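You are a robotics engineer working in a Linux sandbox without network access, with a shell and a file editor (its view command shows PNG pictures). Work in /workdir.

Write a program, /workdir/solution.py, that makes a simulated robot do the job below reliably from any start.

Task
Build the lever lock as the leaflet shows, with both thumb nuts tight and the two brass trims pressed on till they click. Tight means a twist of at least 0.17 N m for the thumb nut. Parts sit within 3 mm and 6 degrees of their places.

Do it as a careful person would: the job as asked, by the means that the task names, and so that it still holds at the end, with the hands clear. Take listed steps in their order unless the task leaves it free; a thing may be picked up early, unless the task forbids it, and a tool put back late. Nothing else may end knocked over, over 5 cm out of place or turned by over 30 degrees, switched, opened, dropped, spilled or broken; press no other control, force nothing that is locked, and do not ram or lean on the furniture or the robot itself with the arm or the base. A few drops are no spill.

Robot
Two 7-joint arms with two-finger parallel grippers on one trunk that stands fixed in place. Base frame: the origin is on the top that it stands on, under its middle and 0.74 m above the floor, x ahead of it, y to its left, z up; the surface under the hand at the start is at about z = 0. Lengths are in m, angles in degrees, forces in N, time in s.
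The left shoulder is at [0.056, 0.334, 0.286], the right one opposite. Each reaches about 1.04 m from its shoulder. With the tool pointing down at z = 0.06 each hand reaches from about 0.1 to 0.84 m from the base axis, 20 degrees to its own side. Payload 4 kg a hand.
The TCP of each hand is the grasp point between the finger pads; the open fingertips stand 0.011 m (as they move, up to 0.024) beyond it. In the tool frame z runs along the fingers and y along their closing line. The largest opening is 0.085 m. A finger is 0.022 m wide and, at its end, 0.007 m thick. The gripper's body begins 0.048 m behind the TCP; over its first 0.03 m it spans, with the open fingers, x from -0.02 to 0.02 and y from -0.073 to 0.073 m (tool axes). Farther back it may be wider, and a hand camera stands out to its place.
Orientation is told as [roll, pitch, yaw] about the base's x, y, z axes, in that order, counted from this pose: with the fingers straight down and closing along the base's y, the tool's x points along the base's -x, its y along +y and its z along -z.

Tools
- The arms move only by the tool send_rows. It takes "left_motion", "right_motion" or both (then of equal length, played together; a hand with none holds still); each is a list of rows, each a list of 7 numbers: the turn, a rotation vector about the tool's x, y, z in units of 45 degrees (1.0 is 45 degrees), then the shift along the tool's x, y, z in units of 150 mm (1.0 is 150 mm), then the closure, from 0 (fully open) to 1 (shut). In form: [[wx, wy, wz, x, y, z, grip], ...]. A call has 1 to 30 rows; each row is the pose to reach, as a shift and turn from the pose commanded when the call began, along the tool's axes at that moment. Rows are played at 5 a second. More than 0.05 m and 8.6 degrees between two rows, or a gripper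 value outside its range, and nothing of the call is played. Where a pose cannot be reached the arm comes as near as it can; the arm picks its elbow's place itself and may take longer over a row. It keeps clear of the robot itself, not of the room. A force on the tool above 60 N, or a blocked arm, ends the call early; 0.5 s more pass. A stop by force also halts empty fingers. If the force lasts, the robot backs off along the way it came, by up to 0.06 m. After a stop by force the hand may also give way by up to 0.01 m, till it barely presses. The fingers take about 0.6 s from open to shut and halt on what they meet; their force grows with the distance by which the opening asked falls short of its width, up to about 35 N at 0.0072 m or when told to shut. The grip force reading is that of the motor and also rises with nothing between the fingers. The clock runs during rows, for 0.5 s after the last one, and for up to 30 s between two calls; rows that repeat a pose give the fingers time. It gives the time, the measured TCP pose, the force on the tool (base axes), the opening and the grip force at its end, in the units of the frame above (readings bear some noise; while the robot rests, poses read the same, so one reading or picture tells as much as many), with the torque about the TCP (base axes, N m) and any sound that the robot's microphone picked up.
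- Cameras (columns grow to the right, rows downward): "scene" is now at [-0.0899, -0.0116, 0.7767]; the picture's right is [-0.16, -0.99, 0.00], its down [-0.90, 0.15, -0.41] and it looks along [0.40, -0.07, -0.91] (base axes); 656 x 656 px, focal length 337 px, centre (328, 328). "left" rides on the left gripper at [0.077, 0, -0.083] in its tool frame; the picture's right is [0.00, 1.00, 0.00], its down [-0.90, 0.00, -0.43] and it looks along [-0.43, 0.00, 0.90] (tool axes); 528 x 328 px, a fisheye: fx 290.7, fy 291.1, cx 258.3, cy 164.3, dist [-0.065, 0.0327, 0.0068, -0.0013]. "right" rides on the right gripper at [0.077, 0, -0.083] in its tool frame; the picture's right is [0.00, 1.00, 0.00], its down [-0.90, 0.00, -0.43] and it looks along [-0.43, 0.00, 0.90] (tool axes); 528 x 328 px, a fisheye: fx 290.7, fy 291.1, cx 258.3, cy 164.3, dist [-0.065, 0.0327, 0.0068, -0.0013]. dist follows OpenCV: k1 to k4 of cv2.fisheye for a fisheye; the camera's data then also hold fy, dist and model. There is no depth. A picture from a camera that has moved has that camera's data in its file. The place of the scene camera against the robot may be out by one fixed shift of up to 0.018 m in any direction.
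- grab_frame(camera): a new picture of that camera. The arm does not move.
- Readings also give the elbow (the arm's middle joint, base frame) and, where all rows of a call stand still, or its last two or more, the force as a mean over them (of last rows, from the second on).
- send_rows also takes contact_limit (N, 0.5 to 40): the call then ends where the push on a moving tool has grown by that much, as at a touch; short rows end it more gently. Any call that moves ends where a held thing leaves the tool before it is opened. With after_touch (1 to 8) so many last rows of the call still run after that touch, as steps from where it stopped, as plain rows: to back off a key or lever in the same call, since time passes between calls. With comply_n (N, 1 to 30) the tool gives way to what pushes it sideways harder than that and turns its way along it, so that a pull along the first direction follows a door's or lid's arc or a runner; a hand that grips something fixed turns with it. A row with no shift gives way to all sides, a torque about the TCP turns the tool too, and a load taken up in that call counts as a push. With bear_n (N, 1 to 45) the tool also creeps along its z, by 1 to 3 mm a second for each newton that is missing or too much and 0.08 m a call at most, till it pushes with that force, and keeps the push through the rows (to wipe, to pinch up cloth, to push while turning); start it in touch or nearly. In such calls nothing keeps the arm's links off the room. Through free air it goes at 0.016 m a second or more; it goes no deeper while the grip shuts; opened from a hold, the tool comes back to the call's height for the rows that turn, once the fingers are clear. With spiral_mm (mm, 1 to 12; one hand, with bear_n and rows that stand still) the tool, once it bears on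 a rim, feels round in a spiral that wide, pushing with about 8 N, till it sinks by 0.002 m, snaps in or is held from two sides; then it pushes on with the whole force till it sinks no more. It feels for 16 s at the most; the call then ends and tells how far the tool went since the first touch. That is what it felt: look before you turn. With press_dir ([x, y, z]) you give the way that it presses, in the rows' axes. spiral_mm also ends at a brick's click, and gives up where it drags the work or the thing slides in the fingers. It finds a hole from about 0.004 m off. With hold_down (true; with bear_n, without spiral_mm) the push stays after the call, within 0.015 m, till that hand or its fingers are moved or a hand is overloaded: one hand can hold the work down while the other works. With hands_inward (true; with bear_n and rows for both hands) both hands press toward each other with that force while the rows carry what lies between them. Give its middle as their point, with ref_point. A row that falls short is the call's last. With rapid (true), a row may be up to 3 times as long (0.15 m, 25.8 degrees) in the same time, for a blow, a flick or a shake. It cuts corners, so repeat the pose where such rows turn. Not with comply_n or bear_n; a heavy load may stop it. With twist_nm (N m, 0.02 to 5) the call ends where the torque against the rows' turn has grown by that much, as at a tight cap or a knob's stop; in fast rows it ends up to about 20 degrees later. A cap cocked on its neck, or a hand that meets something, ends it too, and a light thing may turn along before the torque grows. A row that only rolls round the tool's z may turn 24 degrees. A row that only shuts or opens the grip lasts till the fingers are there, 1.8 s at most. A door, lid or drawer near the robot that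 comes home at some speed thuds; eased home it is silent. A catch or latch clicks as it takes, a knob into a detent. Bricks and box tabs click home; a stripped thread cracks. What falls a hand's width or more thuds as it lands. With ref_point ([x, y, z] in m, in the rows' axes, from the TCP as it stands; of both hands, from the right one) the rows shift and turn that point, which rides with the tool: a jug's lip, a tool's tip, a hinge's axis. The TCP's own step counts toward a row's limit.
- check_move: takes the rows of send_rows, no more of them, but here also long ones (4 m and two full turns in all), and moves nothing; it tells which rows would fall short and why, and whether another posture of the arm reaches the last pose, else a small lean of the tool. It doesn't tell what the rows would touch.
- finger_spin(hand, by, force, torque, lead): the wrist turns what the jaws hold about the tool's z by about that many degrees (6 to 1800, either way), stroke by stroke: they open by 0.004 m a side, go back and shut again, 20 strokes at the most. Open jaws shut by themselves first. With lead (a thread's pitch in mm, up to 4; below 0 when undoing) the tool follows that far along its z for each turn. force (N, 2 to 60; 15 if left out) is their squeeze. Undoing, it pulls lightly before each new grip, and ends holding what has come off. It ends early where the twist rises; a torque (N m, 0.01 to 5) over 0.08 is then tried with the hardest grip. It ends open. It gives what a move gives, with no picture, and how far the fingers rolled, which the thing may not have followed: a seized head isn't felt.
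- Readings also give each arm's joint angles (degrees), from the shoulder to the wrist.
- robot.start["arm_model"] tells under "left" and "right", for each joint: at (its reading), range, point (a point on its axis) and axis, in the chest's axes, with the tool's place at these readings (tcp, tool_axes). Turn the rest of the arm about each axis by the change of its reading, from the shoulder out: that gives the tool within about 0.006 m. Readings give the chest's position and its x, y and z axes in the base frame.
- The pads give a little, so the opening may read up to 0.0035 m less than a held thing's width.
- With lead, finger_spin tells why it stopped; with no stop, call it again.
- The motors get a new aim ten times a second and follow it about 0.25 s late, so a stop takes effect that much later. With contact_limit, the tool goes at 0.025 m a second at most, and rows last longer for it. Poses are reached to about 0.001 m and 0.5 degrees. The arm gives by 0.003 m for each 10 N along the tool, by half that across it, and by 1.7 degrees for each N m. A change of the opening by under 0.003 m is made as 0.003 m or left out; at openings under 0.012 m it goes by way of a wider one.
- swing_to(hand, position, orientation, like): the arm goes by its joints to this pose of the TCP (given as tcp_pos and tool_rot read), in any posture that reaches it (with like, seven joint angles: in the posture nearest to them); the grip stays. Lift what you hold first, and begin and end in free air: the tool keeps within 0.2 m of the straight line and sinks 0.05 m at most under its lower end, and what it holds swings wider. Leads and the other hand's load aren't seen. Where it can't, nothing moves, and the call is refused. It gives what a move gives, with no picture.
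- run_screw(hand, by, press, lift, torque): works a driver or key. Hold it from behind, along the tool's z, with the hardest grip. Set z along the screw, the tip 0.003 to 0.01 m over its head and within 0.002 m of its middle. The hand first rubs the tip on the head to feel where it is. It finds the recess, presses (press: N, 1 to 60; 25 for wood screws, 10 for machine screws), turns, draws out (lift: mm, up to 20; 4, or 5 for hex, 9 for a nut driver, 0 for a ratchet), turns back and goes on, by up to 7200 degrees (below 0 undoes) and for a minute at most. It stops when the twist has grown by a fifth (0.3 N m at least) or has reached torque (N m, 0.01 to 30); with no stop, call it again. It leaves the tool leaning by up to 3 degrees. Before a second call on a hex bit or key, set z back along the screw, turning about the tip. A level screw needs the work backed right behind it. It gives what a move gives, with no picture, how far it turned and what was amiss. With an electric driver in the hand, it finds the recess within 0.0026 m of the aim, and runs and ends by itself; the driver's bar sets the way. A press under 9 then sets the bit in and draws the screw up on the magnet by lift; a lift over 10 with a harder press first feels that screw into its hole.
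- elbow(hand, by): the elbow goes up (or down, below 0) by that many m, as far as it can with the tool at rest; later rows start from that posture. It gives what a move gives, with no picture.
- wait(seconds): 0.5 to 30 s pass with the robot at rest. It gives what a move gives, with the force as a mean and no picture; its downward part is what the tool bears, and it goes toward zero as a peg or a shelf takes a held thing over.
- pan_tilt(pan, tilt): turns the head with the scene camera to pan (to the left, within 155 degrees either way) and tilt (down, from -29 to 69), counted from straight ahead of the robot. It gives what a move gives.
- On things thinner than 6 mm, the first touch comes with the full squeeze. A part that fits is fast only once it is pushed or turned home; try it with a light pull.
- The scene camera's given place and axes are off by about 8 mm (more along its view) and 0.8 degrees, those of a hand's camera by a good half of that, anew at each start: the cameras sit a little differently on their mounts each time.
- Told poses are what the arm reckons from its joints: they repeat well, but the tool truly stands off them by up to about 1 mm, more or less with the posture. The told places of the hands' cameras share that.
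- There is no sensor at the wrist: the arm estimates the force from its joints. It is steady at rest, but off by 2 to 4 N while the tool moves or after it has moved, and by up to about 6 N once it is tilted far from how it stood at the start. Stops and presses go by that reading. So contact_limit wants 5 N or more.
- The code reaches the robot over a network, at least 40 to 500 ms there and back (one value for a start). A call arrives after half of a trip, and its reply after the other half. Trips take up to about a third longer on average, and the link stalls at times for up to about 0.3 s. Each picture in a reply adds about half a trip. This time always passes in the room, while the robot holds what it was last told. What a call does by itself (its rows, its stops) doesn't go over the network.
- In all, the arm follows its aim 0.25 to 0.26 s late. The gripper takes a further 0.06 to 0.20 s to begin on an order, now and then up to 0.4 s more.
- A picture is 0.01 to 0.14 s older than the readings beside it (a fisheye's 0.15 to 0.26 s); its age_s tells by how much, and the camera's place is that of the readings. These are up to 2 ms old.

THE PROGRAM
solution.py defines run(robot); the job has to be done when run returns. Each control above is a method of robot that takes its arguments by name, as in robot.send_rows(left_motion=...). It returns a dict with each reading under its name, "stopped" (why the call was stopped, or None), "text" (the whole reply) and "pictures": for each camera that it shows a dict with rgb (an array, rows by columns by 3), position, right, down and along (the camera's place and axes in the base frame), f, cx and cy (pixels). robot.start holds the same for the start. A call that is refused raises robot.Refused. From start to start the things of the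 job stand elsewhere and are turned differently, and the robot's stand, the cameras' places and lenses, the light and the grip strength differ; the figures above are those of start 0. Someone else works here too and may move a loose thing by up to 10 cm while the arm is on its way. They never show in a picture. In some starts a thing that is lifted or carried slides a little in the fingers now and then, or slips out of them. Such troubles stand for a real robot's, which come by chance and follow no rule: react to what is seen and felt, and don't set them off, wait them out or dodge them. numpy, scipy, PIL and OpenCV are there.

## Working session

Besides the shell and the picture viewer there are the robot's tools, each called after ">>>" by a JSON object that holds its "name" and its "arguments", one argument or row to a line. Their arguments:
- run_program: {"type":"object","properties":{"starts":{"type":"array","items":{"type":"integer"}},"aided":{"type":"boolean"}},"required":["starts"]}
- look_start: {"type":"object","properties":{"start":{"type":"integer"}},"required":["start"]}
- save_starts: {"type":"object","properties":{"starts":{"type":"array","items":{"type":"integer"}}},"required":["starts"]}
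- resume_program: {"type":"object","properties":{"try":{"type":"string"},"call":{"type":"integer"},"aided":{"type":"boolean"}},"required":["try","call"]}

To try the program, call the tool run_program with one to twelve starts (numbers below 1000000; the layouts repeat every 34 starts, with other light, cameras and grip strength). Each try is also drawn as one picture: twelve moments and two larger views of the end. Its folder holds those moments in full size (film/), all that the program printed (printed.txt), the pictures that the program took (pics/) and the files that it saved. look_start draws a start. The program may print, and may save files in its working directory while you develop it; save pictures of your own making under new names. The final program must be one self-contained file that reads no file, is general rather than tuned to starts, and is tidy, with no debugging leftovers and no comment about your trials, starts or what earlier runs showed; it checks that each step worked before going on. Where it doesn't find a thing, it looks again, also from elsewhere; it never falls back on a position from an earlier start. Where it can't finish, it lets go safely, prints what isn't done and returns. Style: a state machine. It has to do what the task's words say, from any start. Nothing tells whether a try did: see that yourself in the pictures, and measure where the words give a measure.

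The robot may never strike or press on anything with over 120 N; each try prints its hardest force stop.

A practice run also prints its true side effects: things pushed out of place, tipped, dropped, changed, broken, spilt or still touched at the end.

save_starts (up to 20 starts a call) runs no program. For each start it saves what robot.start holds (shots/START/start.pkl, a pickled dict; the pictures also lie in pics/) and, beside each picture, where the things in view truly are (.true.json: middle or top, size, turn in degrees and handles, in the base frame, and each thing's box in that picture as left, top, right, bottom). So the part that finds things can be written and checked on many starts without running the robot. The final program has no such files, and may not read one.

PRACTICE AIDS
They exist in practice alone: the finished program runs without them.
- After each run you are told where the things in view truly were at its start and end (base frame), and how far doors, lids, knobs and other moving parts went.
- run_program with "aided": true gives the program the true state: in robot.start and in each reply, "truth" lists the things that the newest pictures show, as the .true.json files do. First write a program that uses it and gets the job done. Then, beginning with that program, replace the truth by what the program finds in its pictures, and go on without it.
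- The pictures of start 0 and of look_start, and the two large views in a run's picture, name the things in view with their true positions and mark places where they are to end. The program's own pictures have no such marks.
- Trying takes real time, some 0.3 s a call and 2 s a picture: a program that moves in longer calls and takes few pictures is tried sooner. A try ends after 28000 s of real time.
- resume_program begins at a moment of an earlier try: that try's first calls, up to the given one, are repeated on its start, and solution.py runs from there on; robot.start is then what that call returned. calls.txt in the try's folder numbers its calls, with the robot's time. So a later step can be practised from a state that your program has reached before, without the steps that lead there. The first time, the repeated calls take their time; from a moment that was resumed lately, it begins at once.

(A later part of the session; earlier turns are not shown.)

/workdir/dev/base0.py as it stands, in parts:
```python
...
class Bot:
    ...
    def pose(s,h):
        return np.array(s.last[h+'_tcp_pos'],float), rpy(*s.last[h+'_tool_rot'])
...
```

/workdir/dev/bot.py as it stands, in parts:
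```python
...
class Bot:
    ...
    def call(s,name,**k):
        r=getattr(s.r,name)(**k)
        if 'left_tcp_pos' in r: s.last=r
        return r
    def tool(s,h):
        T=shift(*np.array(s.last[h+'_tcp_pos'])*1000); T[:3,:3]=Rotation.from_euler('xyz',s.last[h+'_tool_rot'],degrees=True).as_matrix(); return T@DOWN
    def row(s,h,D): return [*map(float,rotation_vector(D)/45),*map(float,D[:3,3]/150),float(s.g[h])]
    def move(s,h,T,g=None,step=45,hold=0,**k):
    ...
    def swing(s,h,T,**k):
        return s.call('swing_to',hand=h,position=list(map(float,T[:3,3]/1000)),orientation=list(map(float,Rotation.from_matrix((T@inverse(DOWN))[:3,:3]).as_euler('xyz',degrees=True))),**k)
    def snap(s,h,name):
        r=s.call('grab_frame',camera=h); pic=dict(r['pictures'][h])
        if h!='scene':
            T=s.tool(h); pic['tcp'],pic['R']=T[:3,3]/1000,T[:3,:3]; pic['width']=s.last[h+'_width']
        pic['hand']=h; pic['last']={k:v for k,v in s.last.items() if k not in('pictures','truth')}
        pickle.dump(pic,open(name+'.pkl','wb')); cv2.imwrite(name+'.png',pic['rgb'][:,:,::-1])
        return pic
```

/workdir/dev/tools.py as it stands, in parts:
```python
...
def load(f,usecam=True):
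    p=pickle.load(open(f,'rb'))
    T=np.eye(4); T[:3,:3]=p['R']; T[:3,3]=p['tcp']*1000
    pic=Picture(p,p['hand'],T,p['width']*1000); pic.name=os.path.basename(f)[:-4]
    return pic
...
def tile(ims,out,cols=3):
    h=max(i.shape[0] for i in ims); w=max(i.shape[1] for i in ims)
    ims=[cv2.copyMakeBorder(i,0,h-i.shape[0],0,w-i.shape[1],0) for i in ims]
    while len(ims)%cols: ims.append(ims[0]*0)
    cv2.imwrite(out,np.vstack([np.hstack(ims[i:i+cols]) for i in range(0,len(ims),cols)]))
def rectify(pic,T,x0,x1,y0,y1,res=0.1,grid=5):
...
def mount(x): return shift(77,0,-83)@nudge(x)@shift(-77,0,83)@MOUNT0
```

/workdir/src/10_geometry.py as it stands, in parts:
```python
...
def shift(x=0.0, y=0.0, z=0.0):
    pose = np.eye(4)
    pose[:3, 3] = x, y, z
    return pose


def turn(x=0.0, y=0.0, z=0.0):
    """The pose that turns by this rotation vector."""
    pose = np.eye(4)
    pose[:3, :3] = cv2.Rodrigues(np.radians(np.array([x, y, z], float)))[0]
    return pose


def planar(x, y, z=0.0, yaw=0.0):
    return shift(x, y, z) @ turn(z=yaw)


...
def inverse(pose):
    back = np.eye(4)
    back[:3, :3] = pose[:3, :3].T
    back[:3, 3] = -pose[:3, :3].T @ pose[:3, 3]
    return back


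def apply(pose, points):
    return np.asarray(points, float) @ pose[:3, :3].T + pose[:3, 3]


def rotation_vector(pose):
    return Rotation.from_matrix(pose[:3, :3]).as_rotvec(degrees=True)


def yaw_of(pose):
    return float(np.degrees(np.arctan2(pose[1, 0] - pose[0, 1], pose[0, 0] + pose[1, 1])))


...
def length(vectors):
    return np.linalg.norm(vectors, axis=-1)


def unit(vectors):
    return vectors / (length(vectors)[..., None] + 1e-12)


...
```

View /workdir/v/a.png

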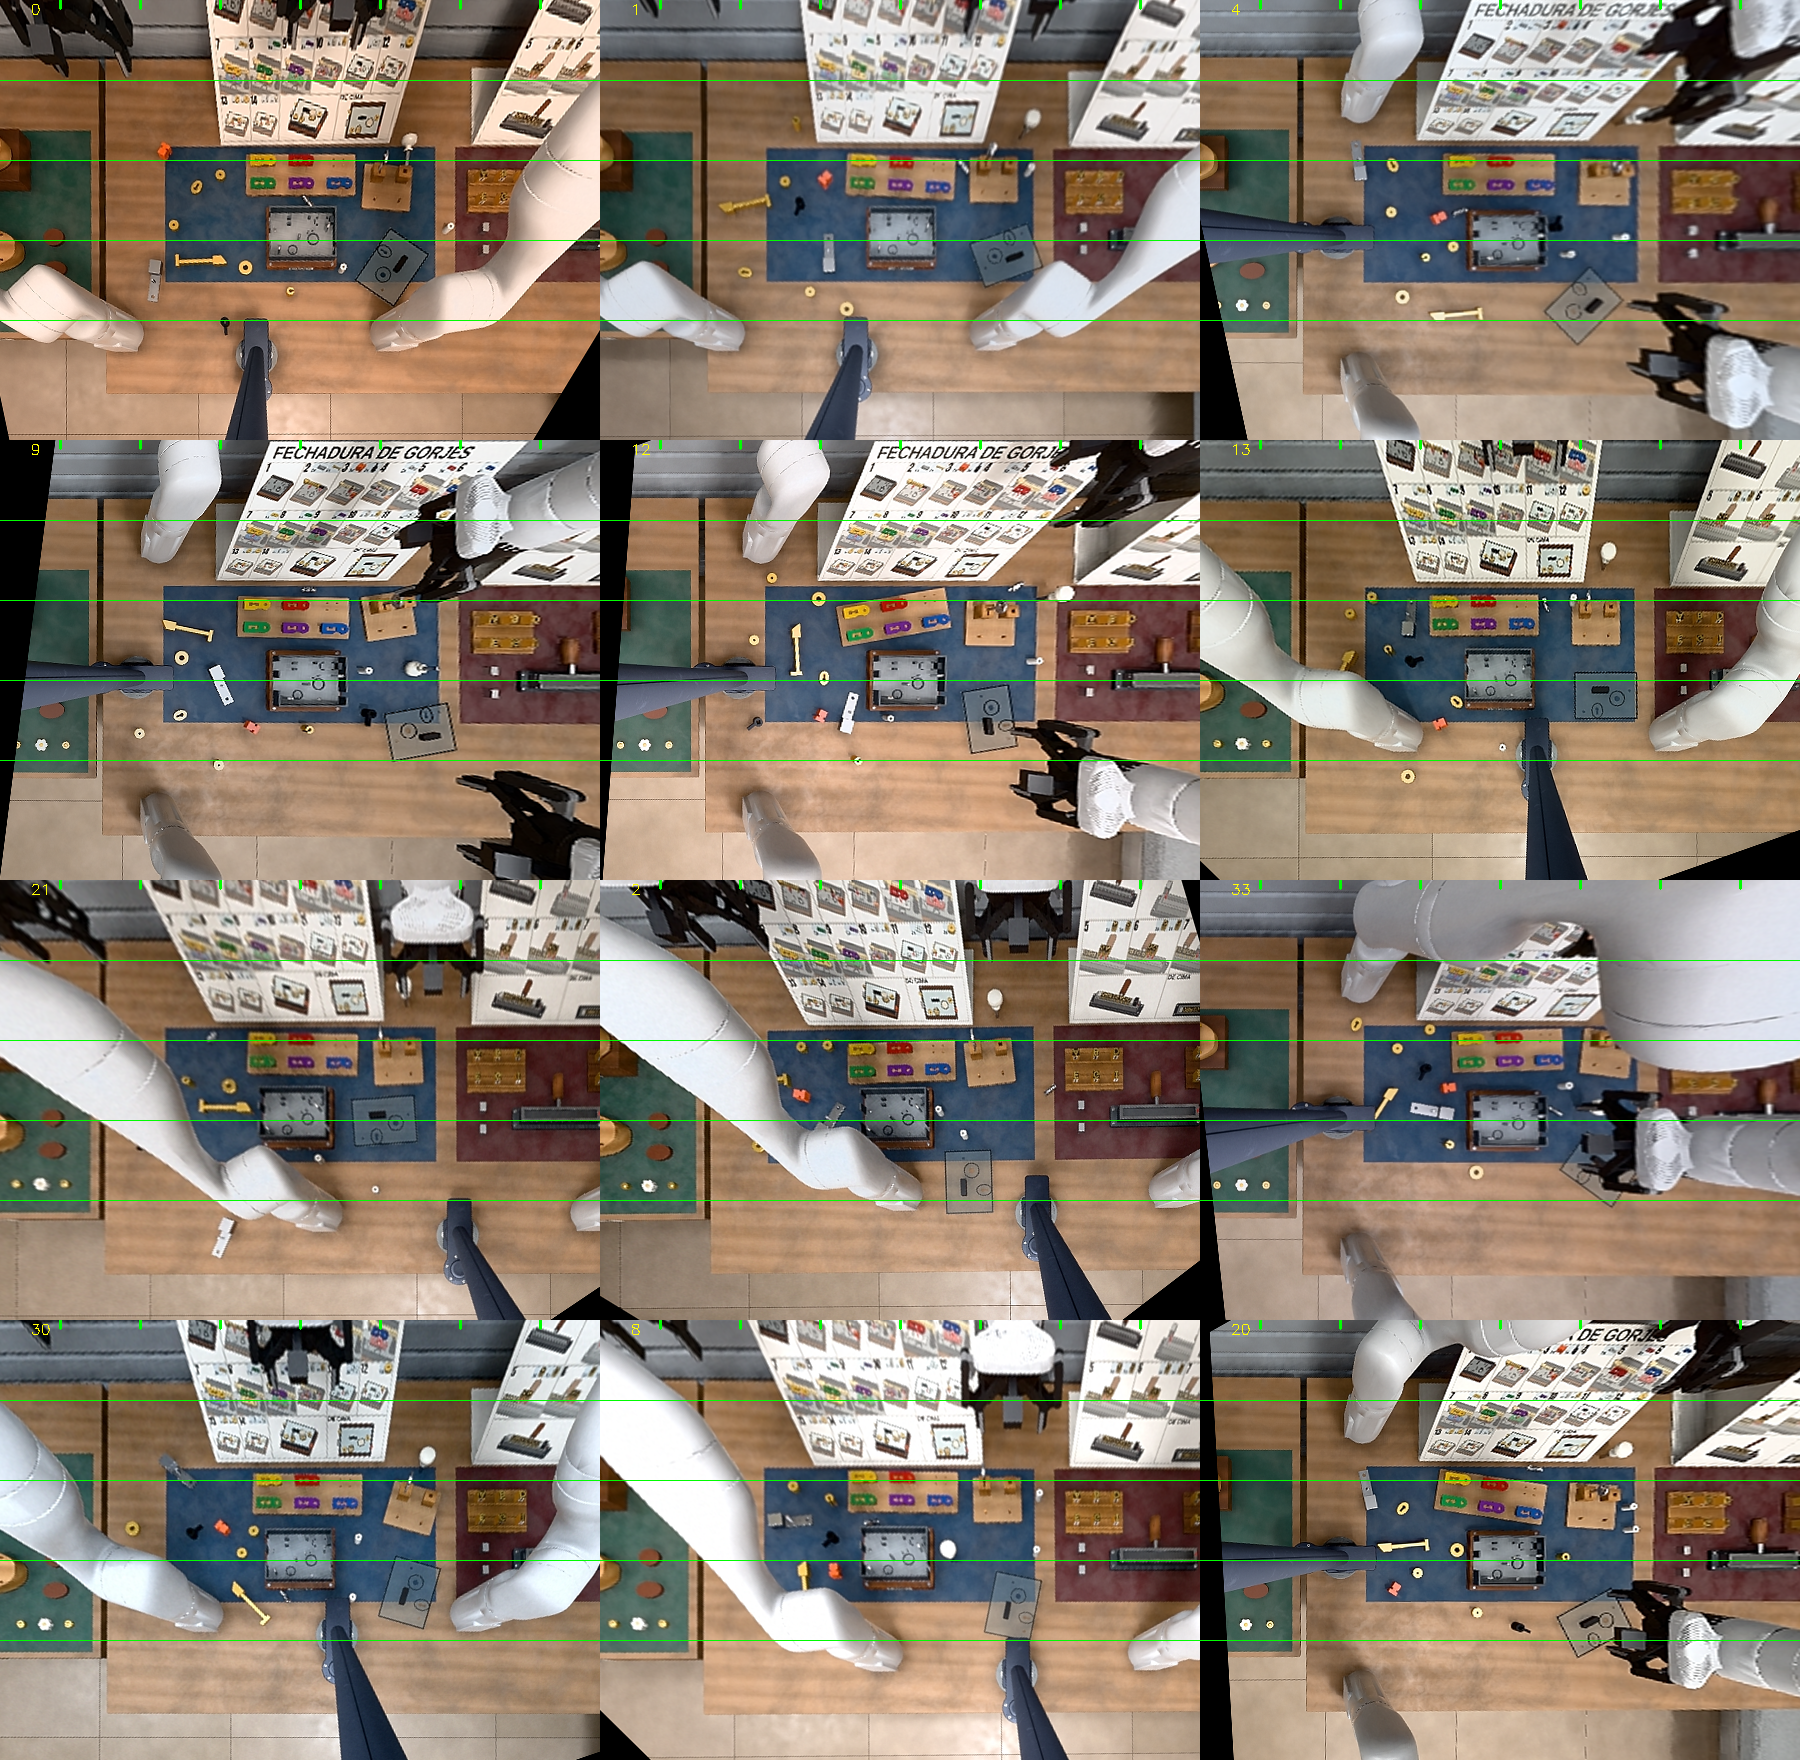

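View /workdir/v/b.png

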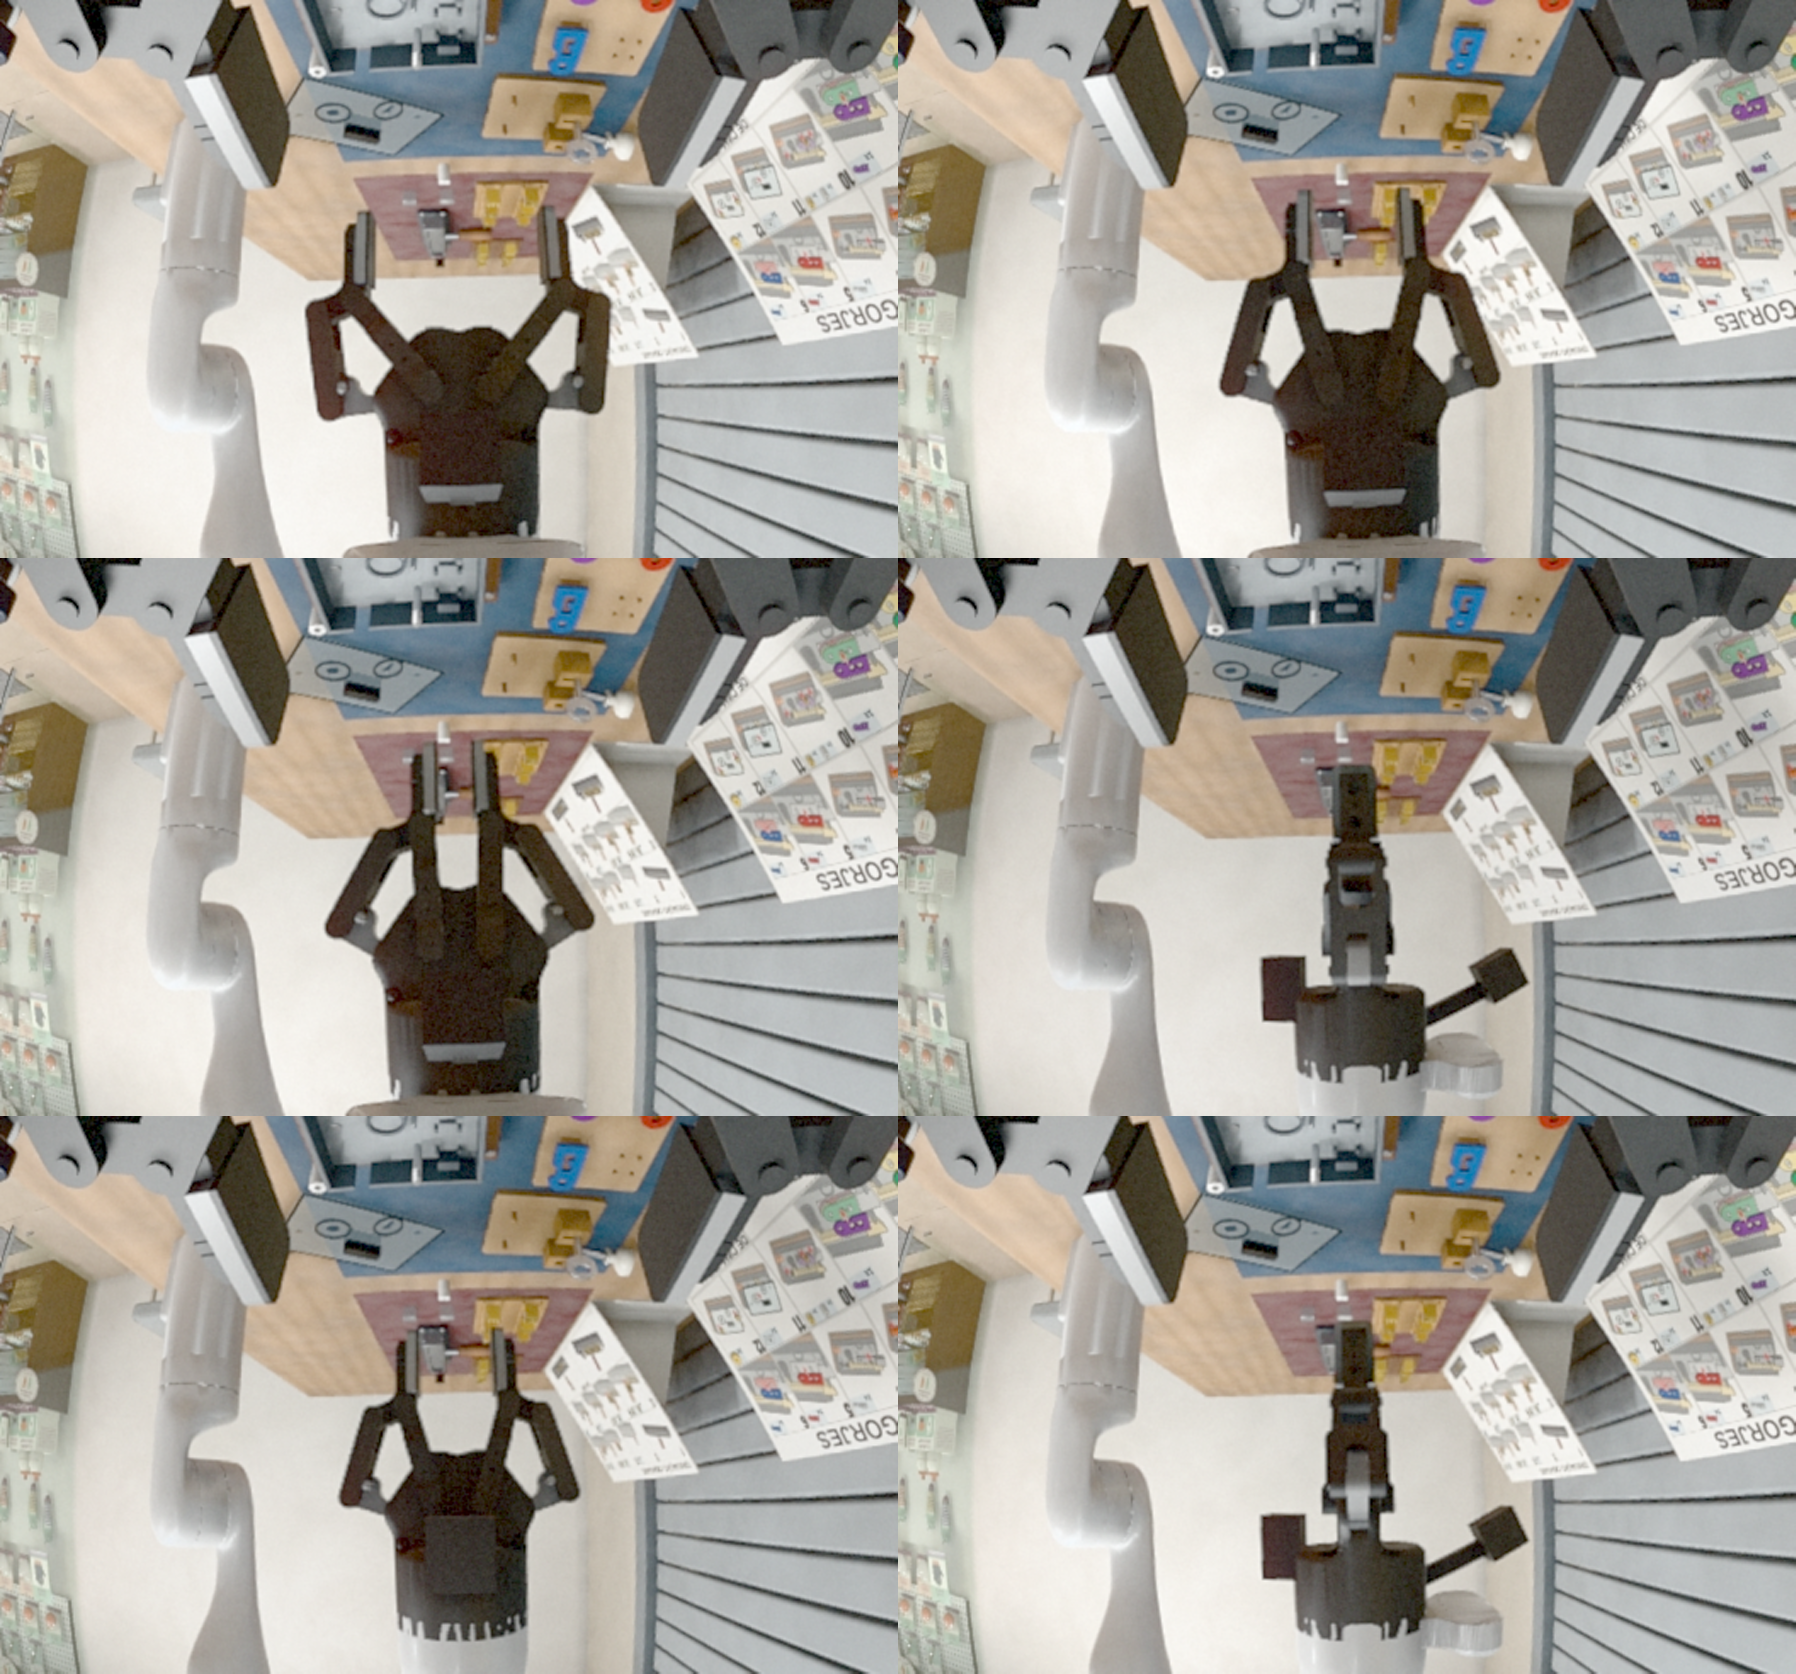

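```bash
cd /workdir && cat > /tmp/t.py <<'E'
exec(open('/workdir/dev/tools.py').read())
cal=pickle.load(open('/workdir/dev/case1.pkl','rb'))['cal',0,'l']
def toolof(l,h):
    T=shift(*np.array(l[h+'_tcp_pos'])*1000); T[:3,:3]=Rotation.from_euler('xyz',l[h+'_tool_rot'],degrees=True).as_matrix(); return T@turn(y=180)
ims=[]
for n,ax in (('side90_8','y'),('side90_0','y'),('side180_8','x')):
    f=f'/workdir/runs/006_start0/{n}.pkl'; p=load(f); l=pickle.load(open(f,'rb'))['last']
    p.pose=p.tool@mount(cal); p.rgb=(255*(p.rgb/255)**.5).astype(np.uint8)
    R=toolof(l,'right'); A=np.eye(4)
    if ax=='y': A[:3,:3]=np.array([[0,1,0],[0,0,1],[1,0,0]]).T; A[0,3]=7; ims.append(rectify(p,R@A,-85,85,-150,30,0.25,10))
    else: A[:3,:3]=np.array([[1,0,0],[0,0,1],[0,-1,0]]).T; ims.append(rectify(p,R@A,-70,120,-190,30,0.3,10))
tile(ims,'/workdir/v/a.png',3)
E
python /tmp/t.py
```

```text
Traceback (most recent call last):
  File "/tmp/t.py", line 8, in <module>
    p.pose=p.tool@mount(cal); p.rgb=(255*(p.rgb/255)**.5).astype(np.uint8)
                  ~~~~~^^^^^
  File "<string>", line 47, in mount
NameError: name 'MOUNT0' is not defined
```

View /workdir/v/a.png

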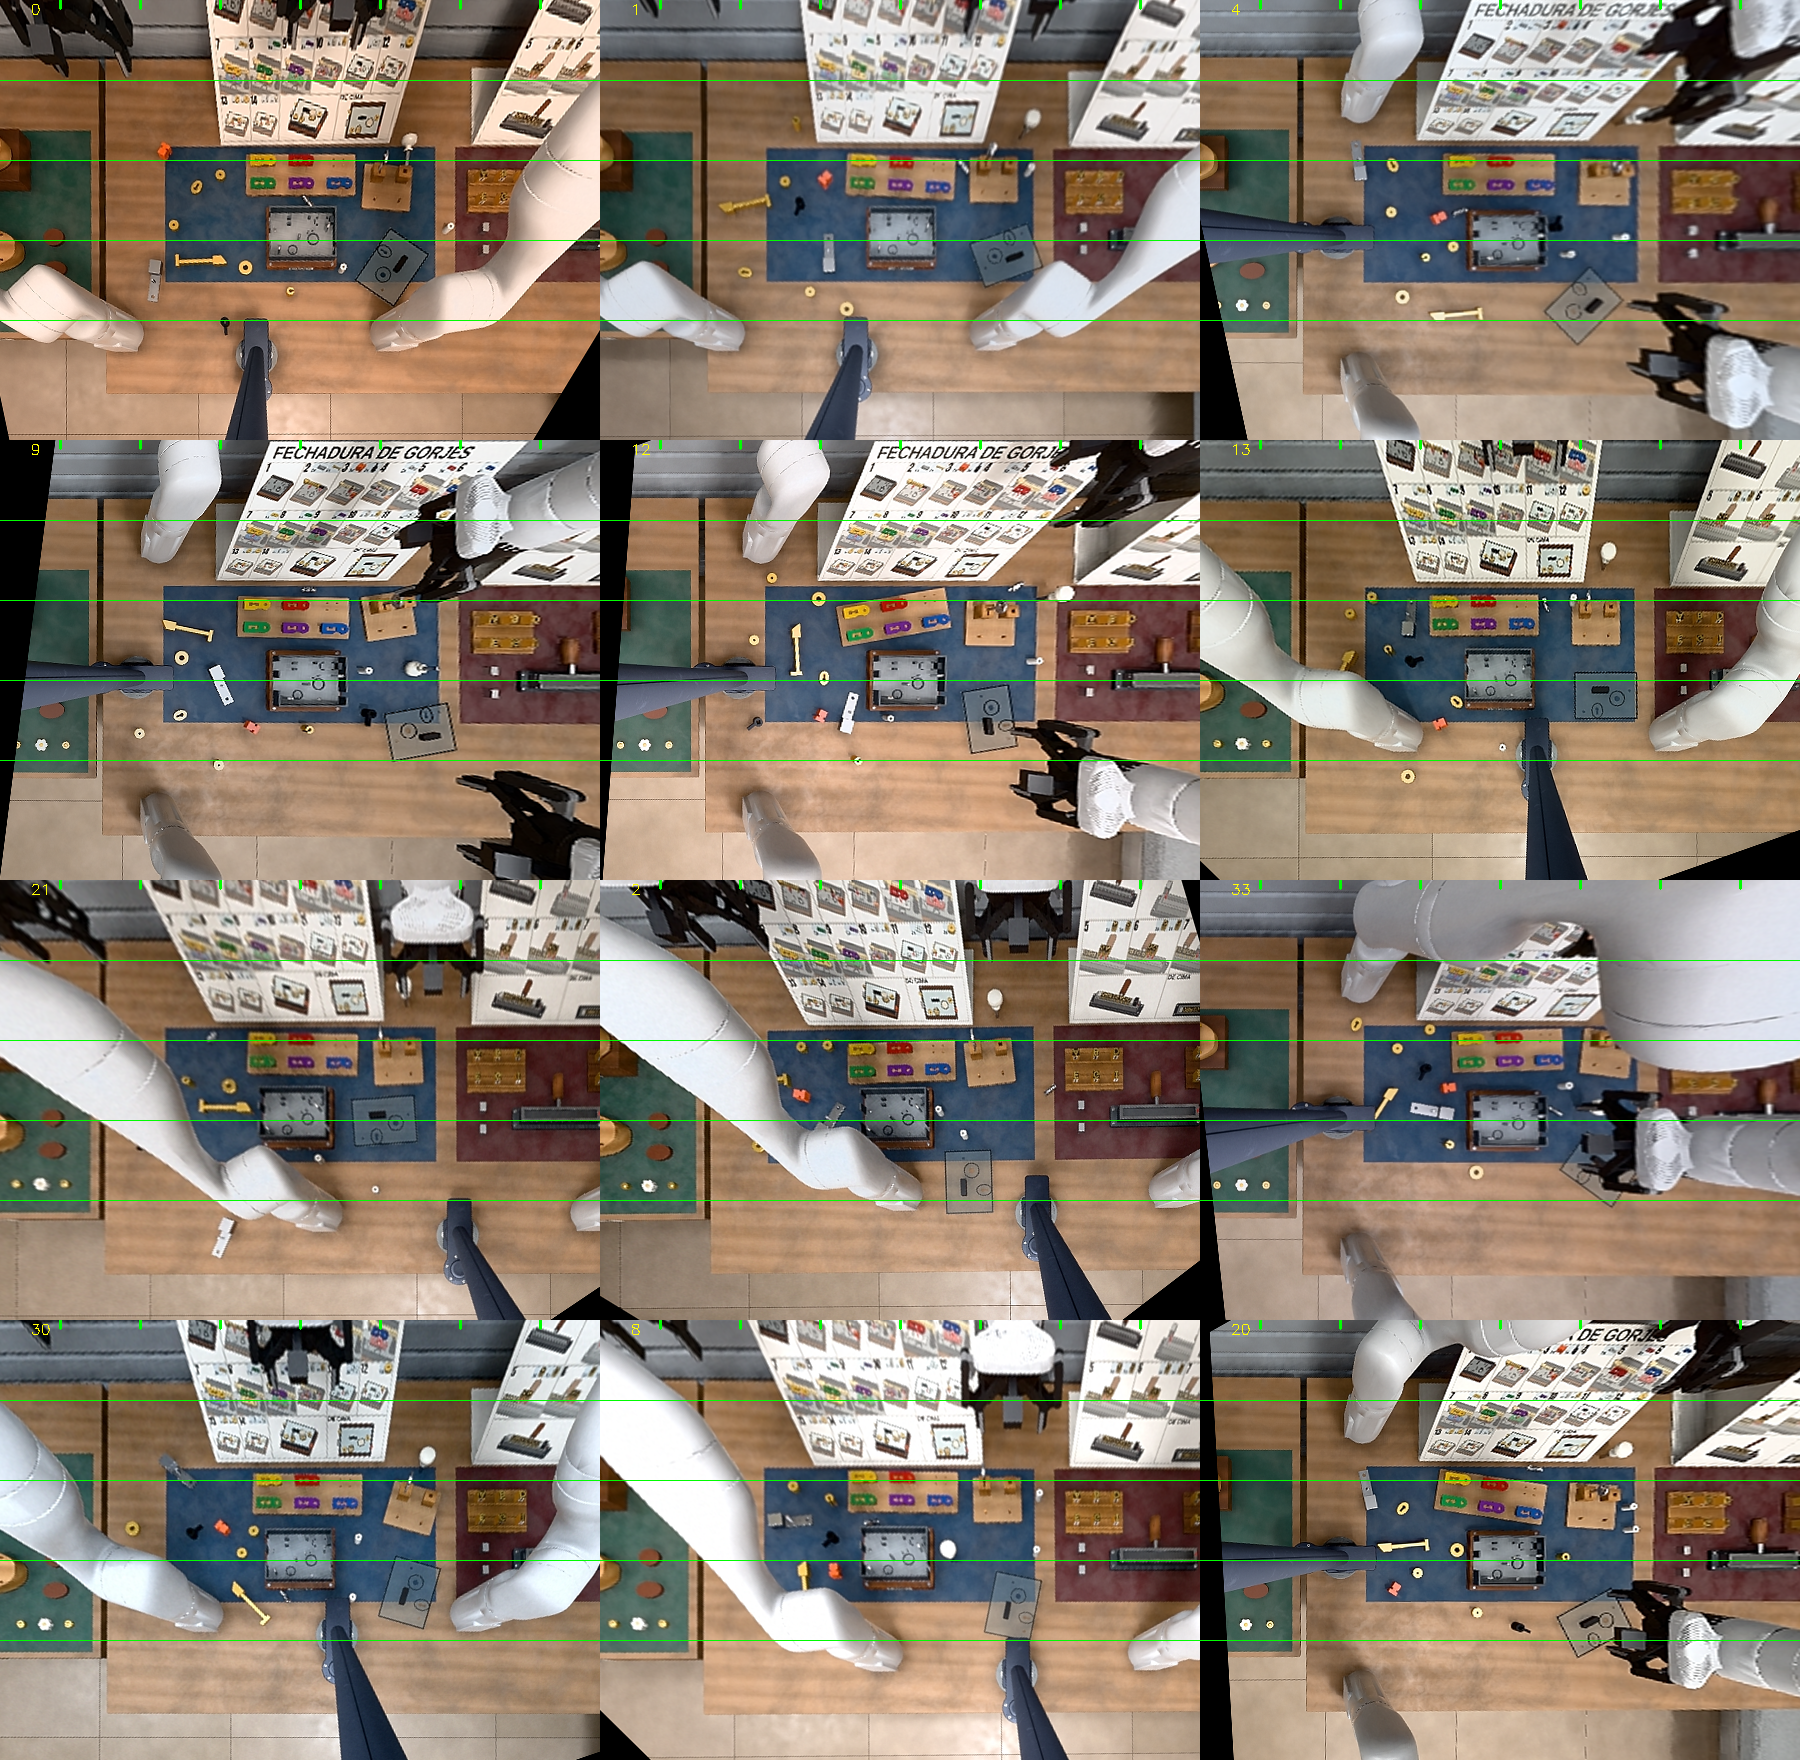

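```bash
cd /workdir && echo 'MOUNT0=np.eye(4); MOUNT0[:3,:3]=np.array([[0,1,0],[-.9026,0,-.4305],[-.4305,0,.9026]]).T; MOUNT0[:3,3]=[77,0,-83]' >> dev/tools.py && rm v/a.png && python /tmp/t.py
```

```text
(no output)
```

View /workdir/v/a.png

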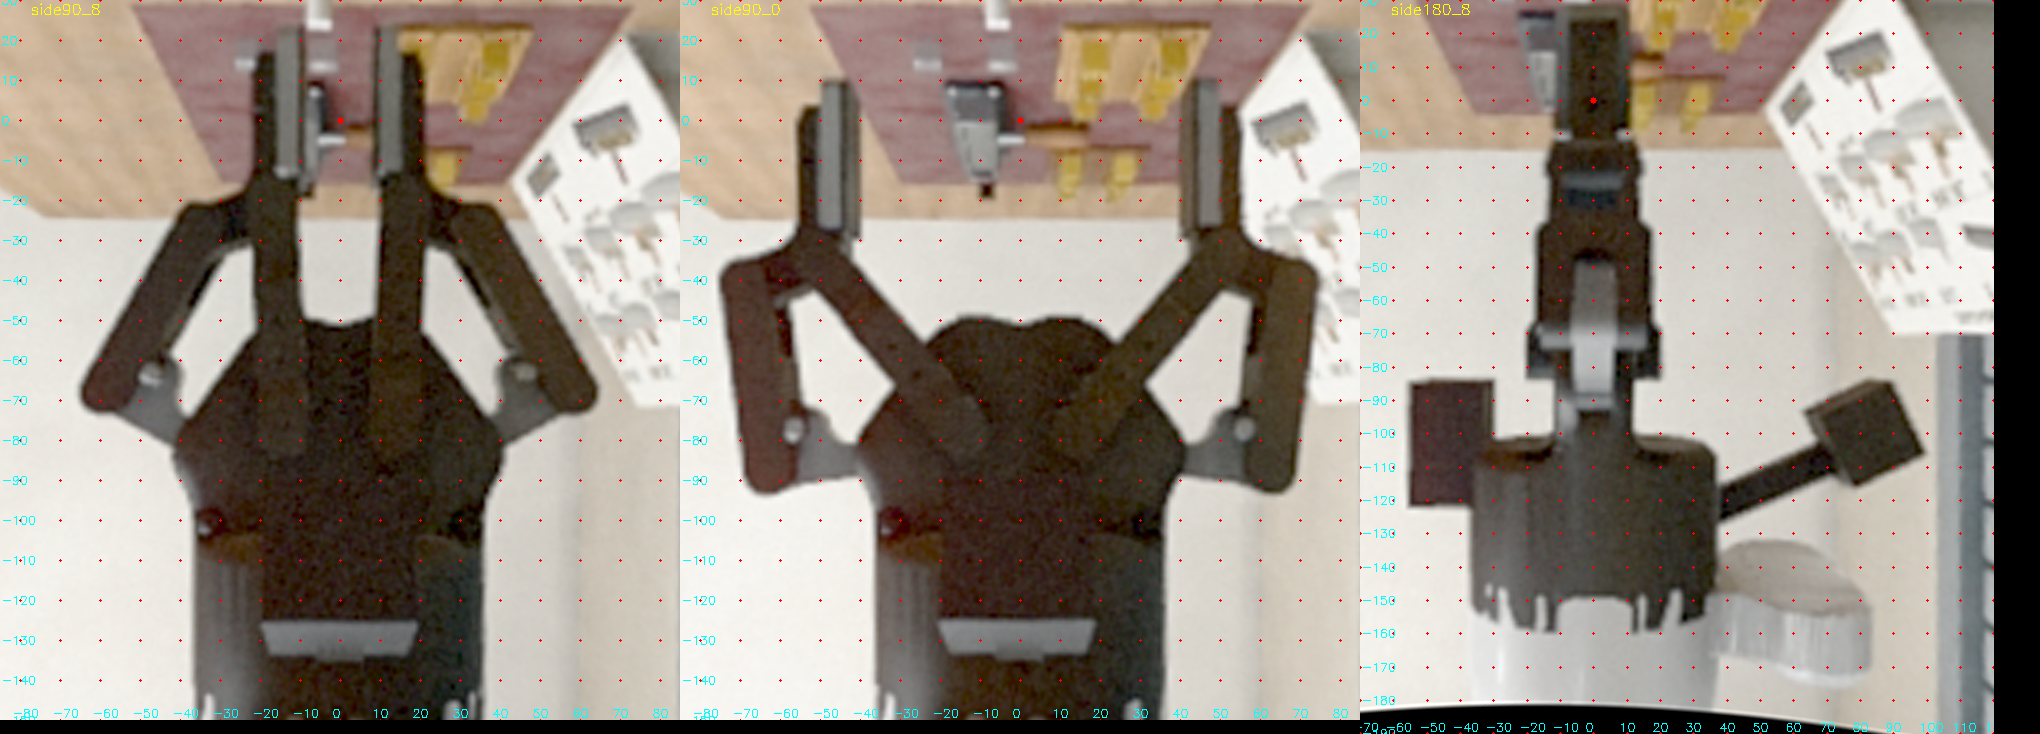

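```bash
cd /workdir
cat > src/50_limb.py <<'E'


# ----------------------------------------------------------------------------------------------
# The arms' kinematics
# ----------------------------------------------------------------------------------------------

DOWN = turn(y=180)


def tool_at(point, yaw, lean=0.0):
    """A tool pose that points down; a positive lean tips the wrist toward the hand's camera."""
    return planar(*point, yaw) @ turn(y=-lean) @ DOWN


def zyz(rotation, flipped):
    """Three angles about z, y and z again; `flipped` picks the set whose middle angle is negative."""
    r, sign = rotation, -1 if flipped else 1
    return np.degrees([np.arctan2(sign * r[1, 2], sign * r[0, 2]), sign * np.arccos(np.clip(r[2, 2], -1, 1)),
                       np.arctan2(sign * r[2, 1], -sign * r[2, 0])])


class Limb:
    """An arm as ball joint, hinge and ball joint, with the sizes that the robot tells."""

    def __init__(self, model, chest):
        points, axes = np.array(model["point"]) * 1000, np.array(model["axis"])
        sign = -np.sign(axes[0, 2])
        self.signs = np.array([-sign, 1, sign, 1, sign, 1, sign])
        self.low, self.high = np.array(model["range"]).T
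        self.shoulder = np.array(chest) * 1000 + [*points[0, :2], points[1, 2]]
        self.upper = abs((points[3] - points[1]) @ axes[2])
        self.fore = abs((points[5] - points[3]) @ axes[4])
        self.hand = abs((np.array(model["tcp"]) * 1000 - points[5]) @ axes[6])

    def links(self, joints):
        """The elbow, the wrist and the tool's pose."""
        a = joints * self.signs
        elbow = shift(*self.shoulder) @ turn(z=a[0]) @ turn(y=a[1]) @ planar(0, 0, self.upper, a[2])
        wrist = elbow @ turn(y=a[3]) @ planar(0, 0, self.fore, a[4])
        return elbow[:3, 3], wrist[:3, 3], wrist @ turn(y=a[5]) @ planar(0, 0, self.hand, a[6] + 180)

    def bend(self, tool):
        """The elbow's angle for this tool pose; 0 or 180 where it is out of reach."""
        span = length(tool[:3, 3] - self.hand * tool[:3, 2] - self.shoulder)
        cosine = (span ** 2 - self.upper ** 2 - self.fore ** 2) / (2 * self.upper * self.fore)
        return float(np.degrees(np.arccos(np.clip(cosine, -1, 1))))

    def joints(self, tool, swivel=0.0, flipped=False):
        """Joint angles for the pose, with the elbow swung aside by `swivel` from straight up."""
        bend = self.bend(tool)
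        way = unit(tool[:3, 3] - self.hand * tool[:3, 2] - self.shoulder)
        up = turn(*way * swivel)[:3, :3] @ unit(UP - way * way[2])
        rise = np.arctan2(self.fore * np.sin(np.radians(bend)), self.upper + self.fore * np.cos(np.radians(bend)))
        z, y = np.cos(rise) * way + np.sin(rise) * up, np.cross(up, way)
        upper = np.c_[np.cross(y, z), y, z]
        shoulder = min(zyz(upper, False), zyz(upper, True), key=lambda angles: abs(angles[2]))
        wrist = zyz((upper @ turn(y=bend)[:3, :3]).T @ (tool @ turn(z=180))[:3, :3], flipped)
        return np.r_[shoulder, bend, wrist] * self.signs
E
cat > solution.py <<'E'
exec(open('/workdir/dev/bot.py').read())
def run(robot):
    b=Bot(robot)
    L={h:Limb(robot.start['arm_model'][h],robot.start['chest position']) for h in ('left','right')}
    print(vars(L['left']))
    def st(h,tag=''):
        l=b.last; print(tag,h,b.tool(h)[:3,3],l[h+'_tool_rot'],'F',l[h+'_ft_force'],'J',l[h+'_joint angles'],'t',l['time_s'],flush=True)
    def go(h,T,sw=0,fl=False):
        q=L[h].joints(T,sw,fl); t=time.time()
        try: r=b.swing(h,T,like=[float(x) for x in q])
        except robot.Refused as e: print('REFUSED',e); return
        print('want',T[:3,3],q,'%.1fs'%(time.time()-t),r['stopped'],[x for x in r['text'].split('\n') if ': [' not in x and not x.startswith(('left_','right_','time'))]); st(h,'   ')
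    def P(x,y,z,yaw=0,lean=0): return planar(x,y,z,yaw)@turn(y=-lean)@DOWN
    for h in L: print(L[h].links(np.array(b.last[h+'_joint angles']))[2][:3,3],b.tool(h)[:3,3])
    if b.tool('left')[1,3]<400:
        go('left',P(250,560,350,200))
        go('right',P(294,-110,200,-90))
        go('right',P(294,-110,200,90))
        go('right',P(294,-110,200,180))
        go('right',P(250,-400,200,180),25)
        go('right',P(294,-110,200,180),-25)
        go('right',P(294,-110,200,180))
        b.move('right',P(294,-110,130,180),g=0); p=b.snap('right','case'); 
        pic=load('case.pkl'); pic.pose=pic.tool@mount(pickle.load(open('/workdir/dev/case1.pkl','rb'))['cal',0,'r'])
        C=fit([pic],CASE,planar(293.5,-110.5,0,-90),[3,3,3,1,1,1]); print(C[:3,3],rotation_vector(C))
        C=planar(*C[:2,3],0,yaw_of(C))
        b.move('right',C@P(40,-25,130,90),g=1)
        for depth in (3,10,16,21):
            z=RIM-depth+23.7
            b.move('right',C@P(40,-30,z+30,90)); b.move('right',C@P(40,-30,z,90))
            r=b.move('right',C@P(40,-52,z,90),step=1.5,contact_limit=6,hold=0)
            b.call('wait',seconds=0.5)
            print('depth',depth,'thickness',56.15+apply(inverse(C),b.tool('right')[:3,3])[1],b.last['right_ft_force'])
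            b.move('right',C@P(40,-30,z,90))
        b.move('right',C@P(40,-30,130,90))
        b.move('right',P(294,-110,130,180),g=0); p=b.snap('right','case2'); 
        pic=load('case2.pkl'); pic.pose=pic.tool@mount(pickle.load(open('/workdir/dev/case1.pkl','rb'))['cal',0,'r'])
        C=fit([pic],CASE,planar(293.5,-110.5,0,-90),[3,3,3,1,1,1]); print(C[:3,3],rotation_vector(C))
    else:
        go('left',P(380,400,300,-100)); go('left',P(380,400,200,180))
        go('right',P(400,-330,300,-170))
        for x,lean,sw in [(310,0,0),(310,0,25),(290,0,25),(270,10,25),(240,15,25),(220,22,25),(220,22,-25)]:
            go('left',P(x,380,160,190,lean),sw)
            b.move('left',P(x,380,90,190,lean)); st('left','  down'); print('        pred',L['left'].joints(P(x,380,90,190,lean),sw))
            b.move('left',P(x,380,160,190,lean)); st('left','  up')
        go('left',P(380,450,250,200)); go('left',P(200,650,330,250));  go('left',P(-100,600,330,300))
        go('right',P(380,-100,300,-150)); go('right',P(300,250,200,-110))
        for y,lean in [(330,0),(380,10),(410,15),(450,25)]:
            go('right',P(280,y,140,-90,-lean)); b.move('right',P(280,y,90,-90,-lean)); st('right','  down'); b.move('right',P(280,y,140,-90,-lean))
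        b.snap('scene','stretch')
        go('right',P(300,200,250,-110))
        go('right',P(230,0,250,180)); b.snap('right','trunk0')
        go('right',P(230,0,400,180,35)); b.snap('right','trunk1')
        go('right',P(200,-100,250,150)); go('right',P(0,-170,250,-90,15)); b.snap('right','trunk2')
        for d in [(0,-130),(0,-110),(0,-100),(0,-90),(0,-80),(0,-70),(100,0),(120,0),(140,0),(80,80),(60,60)]:
            T=P(*d,40,-90 if d[1]<0 else 170)
            print(d,b.call('check_move',right_motion=[b.row('right',inverse(b.tool('right'))@x) for x in ([P(200,-100,250,150),P(200,50,250,170)] if d[1]>=0 else [])+[T]])['text'])
E
sed -i 's/^def tool_at.*$//; s/^DOWN=.*$//' dev/bot.py
```

```text
(no output)
```

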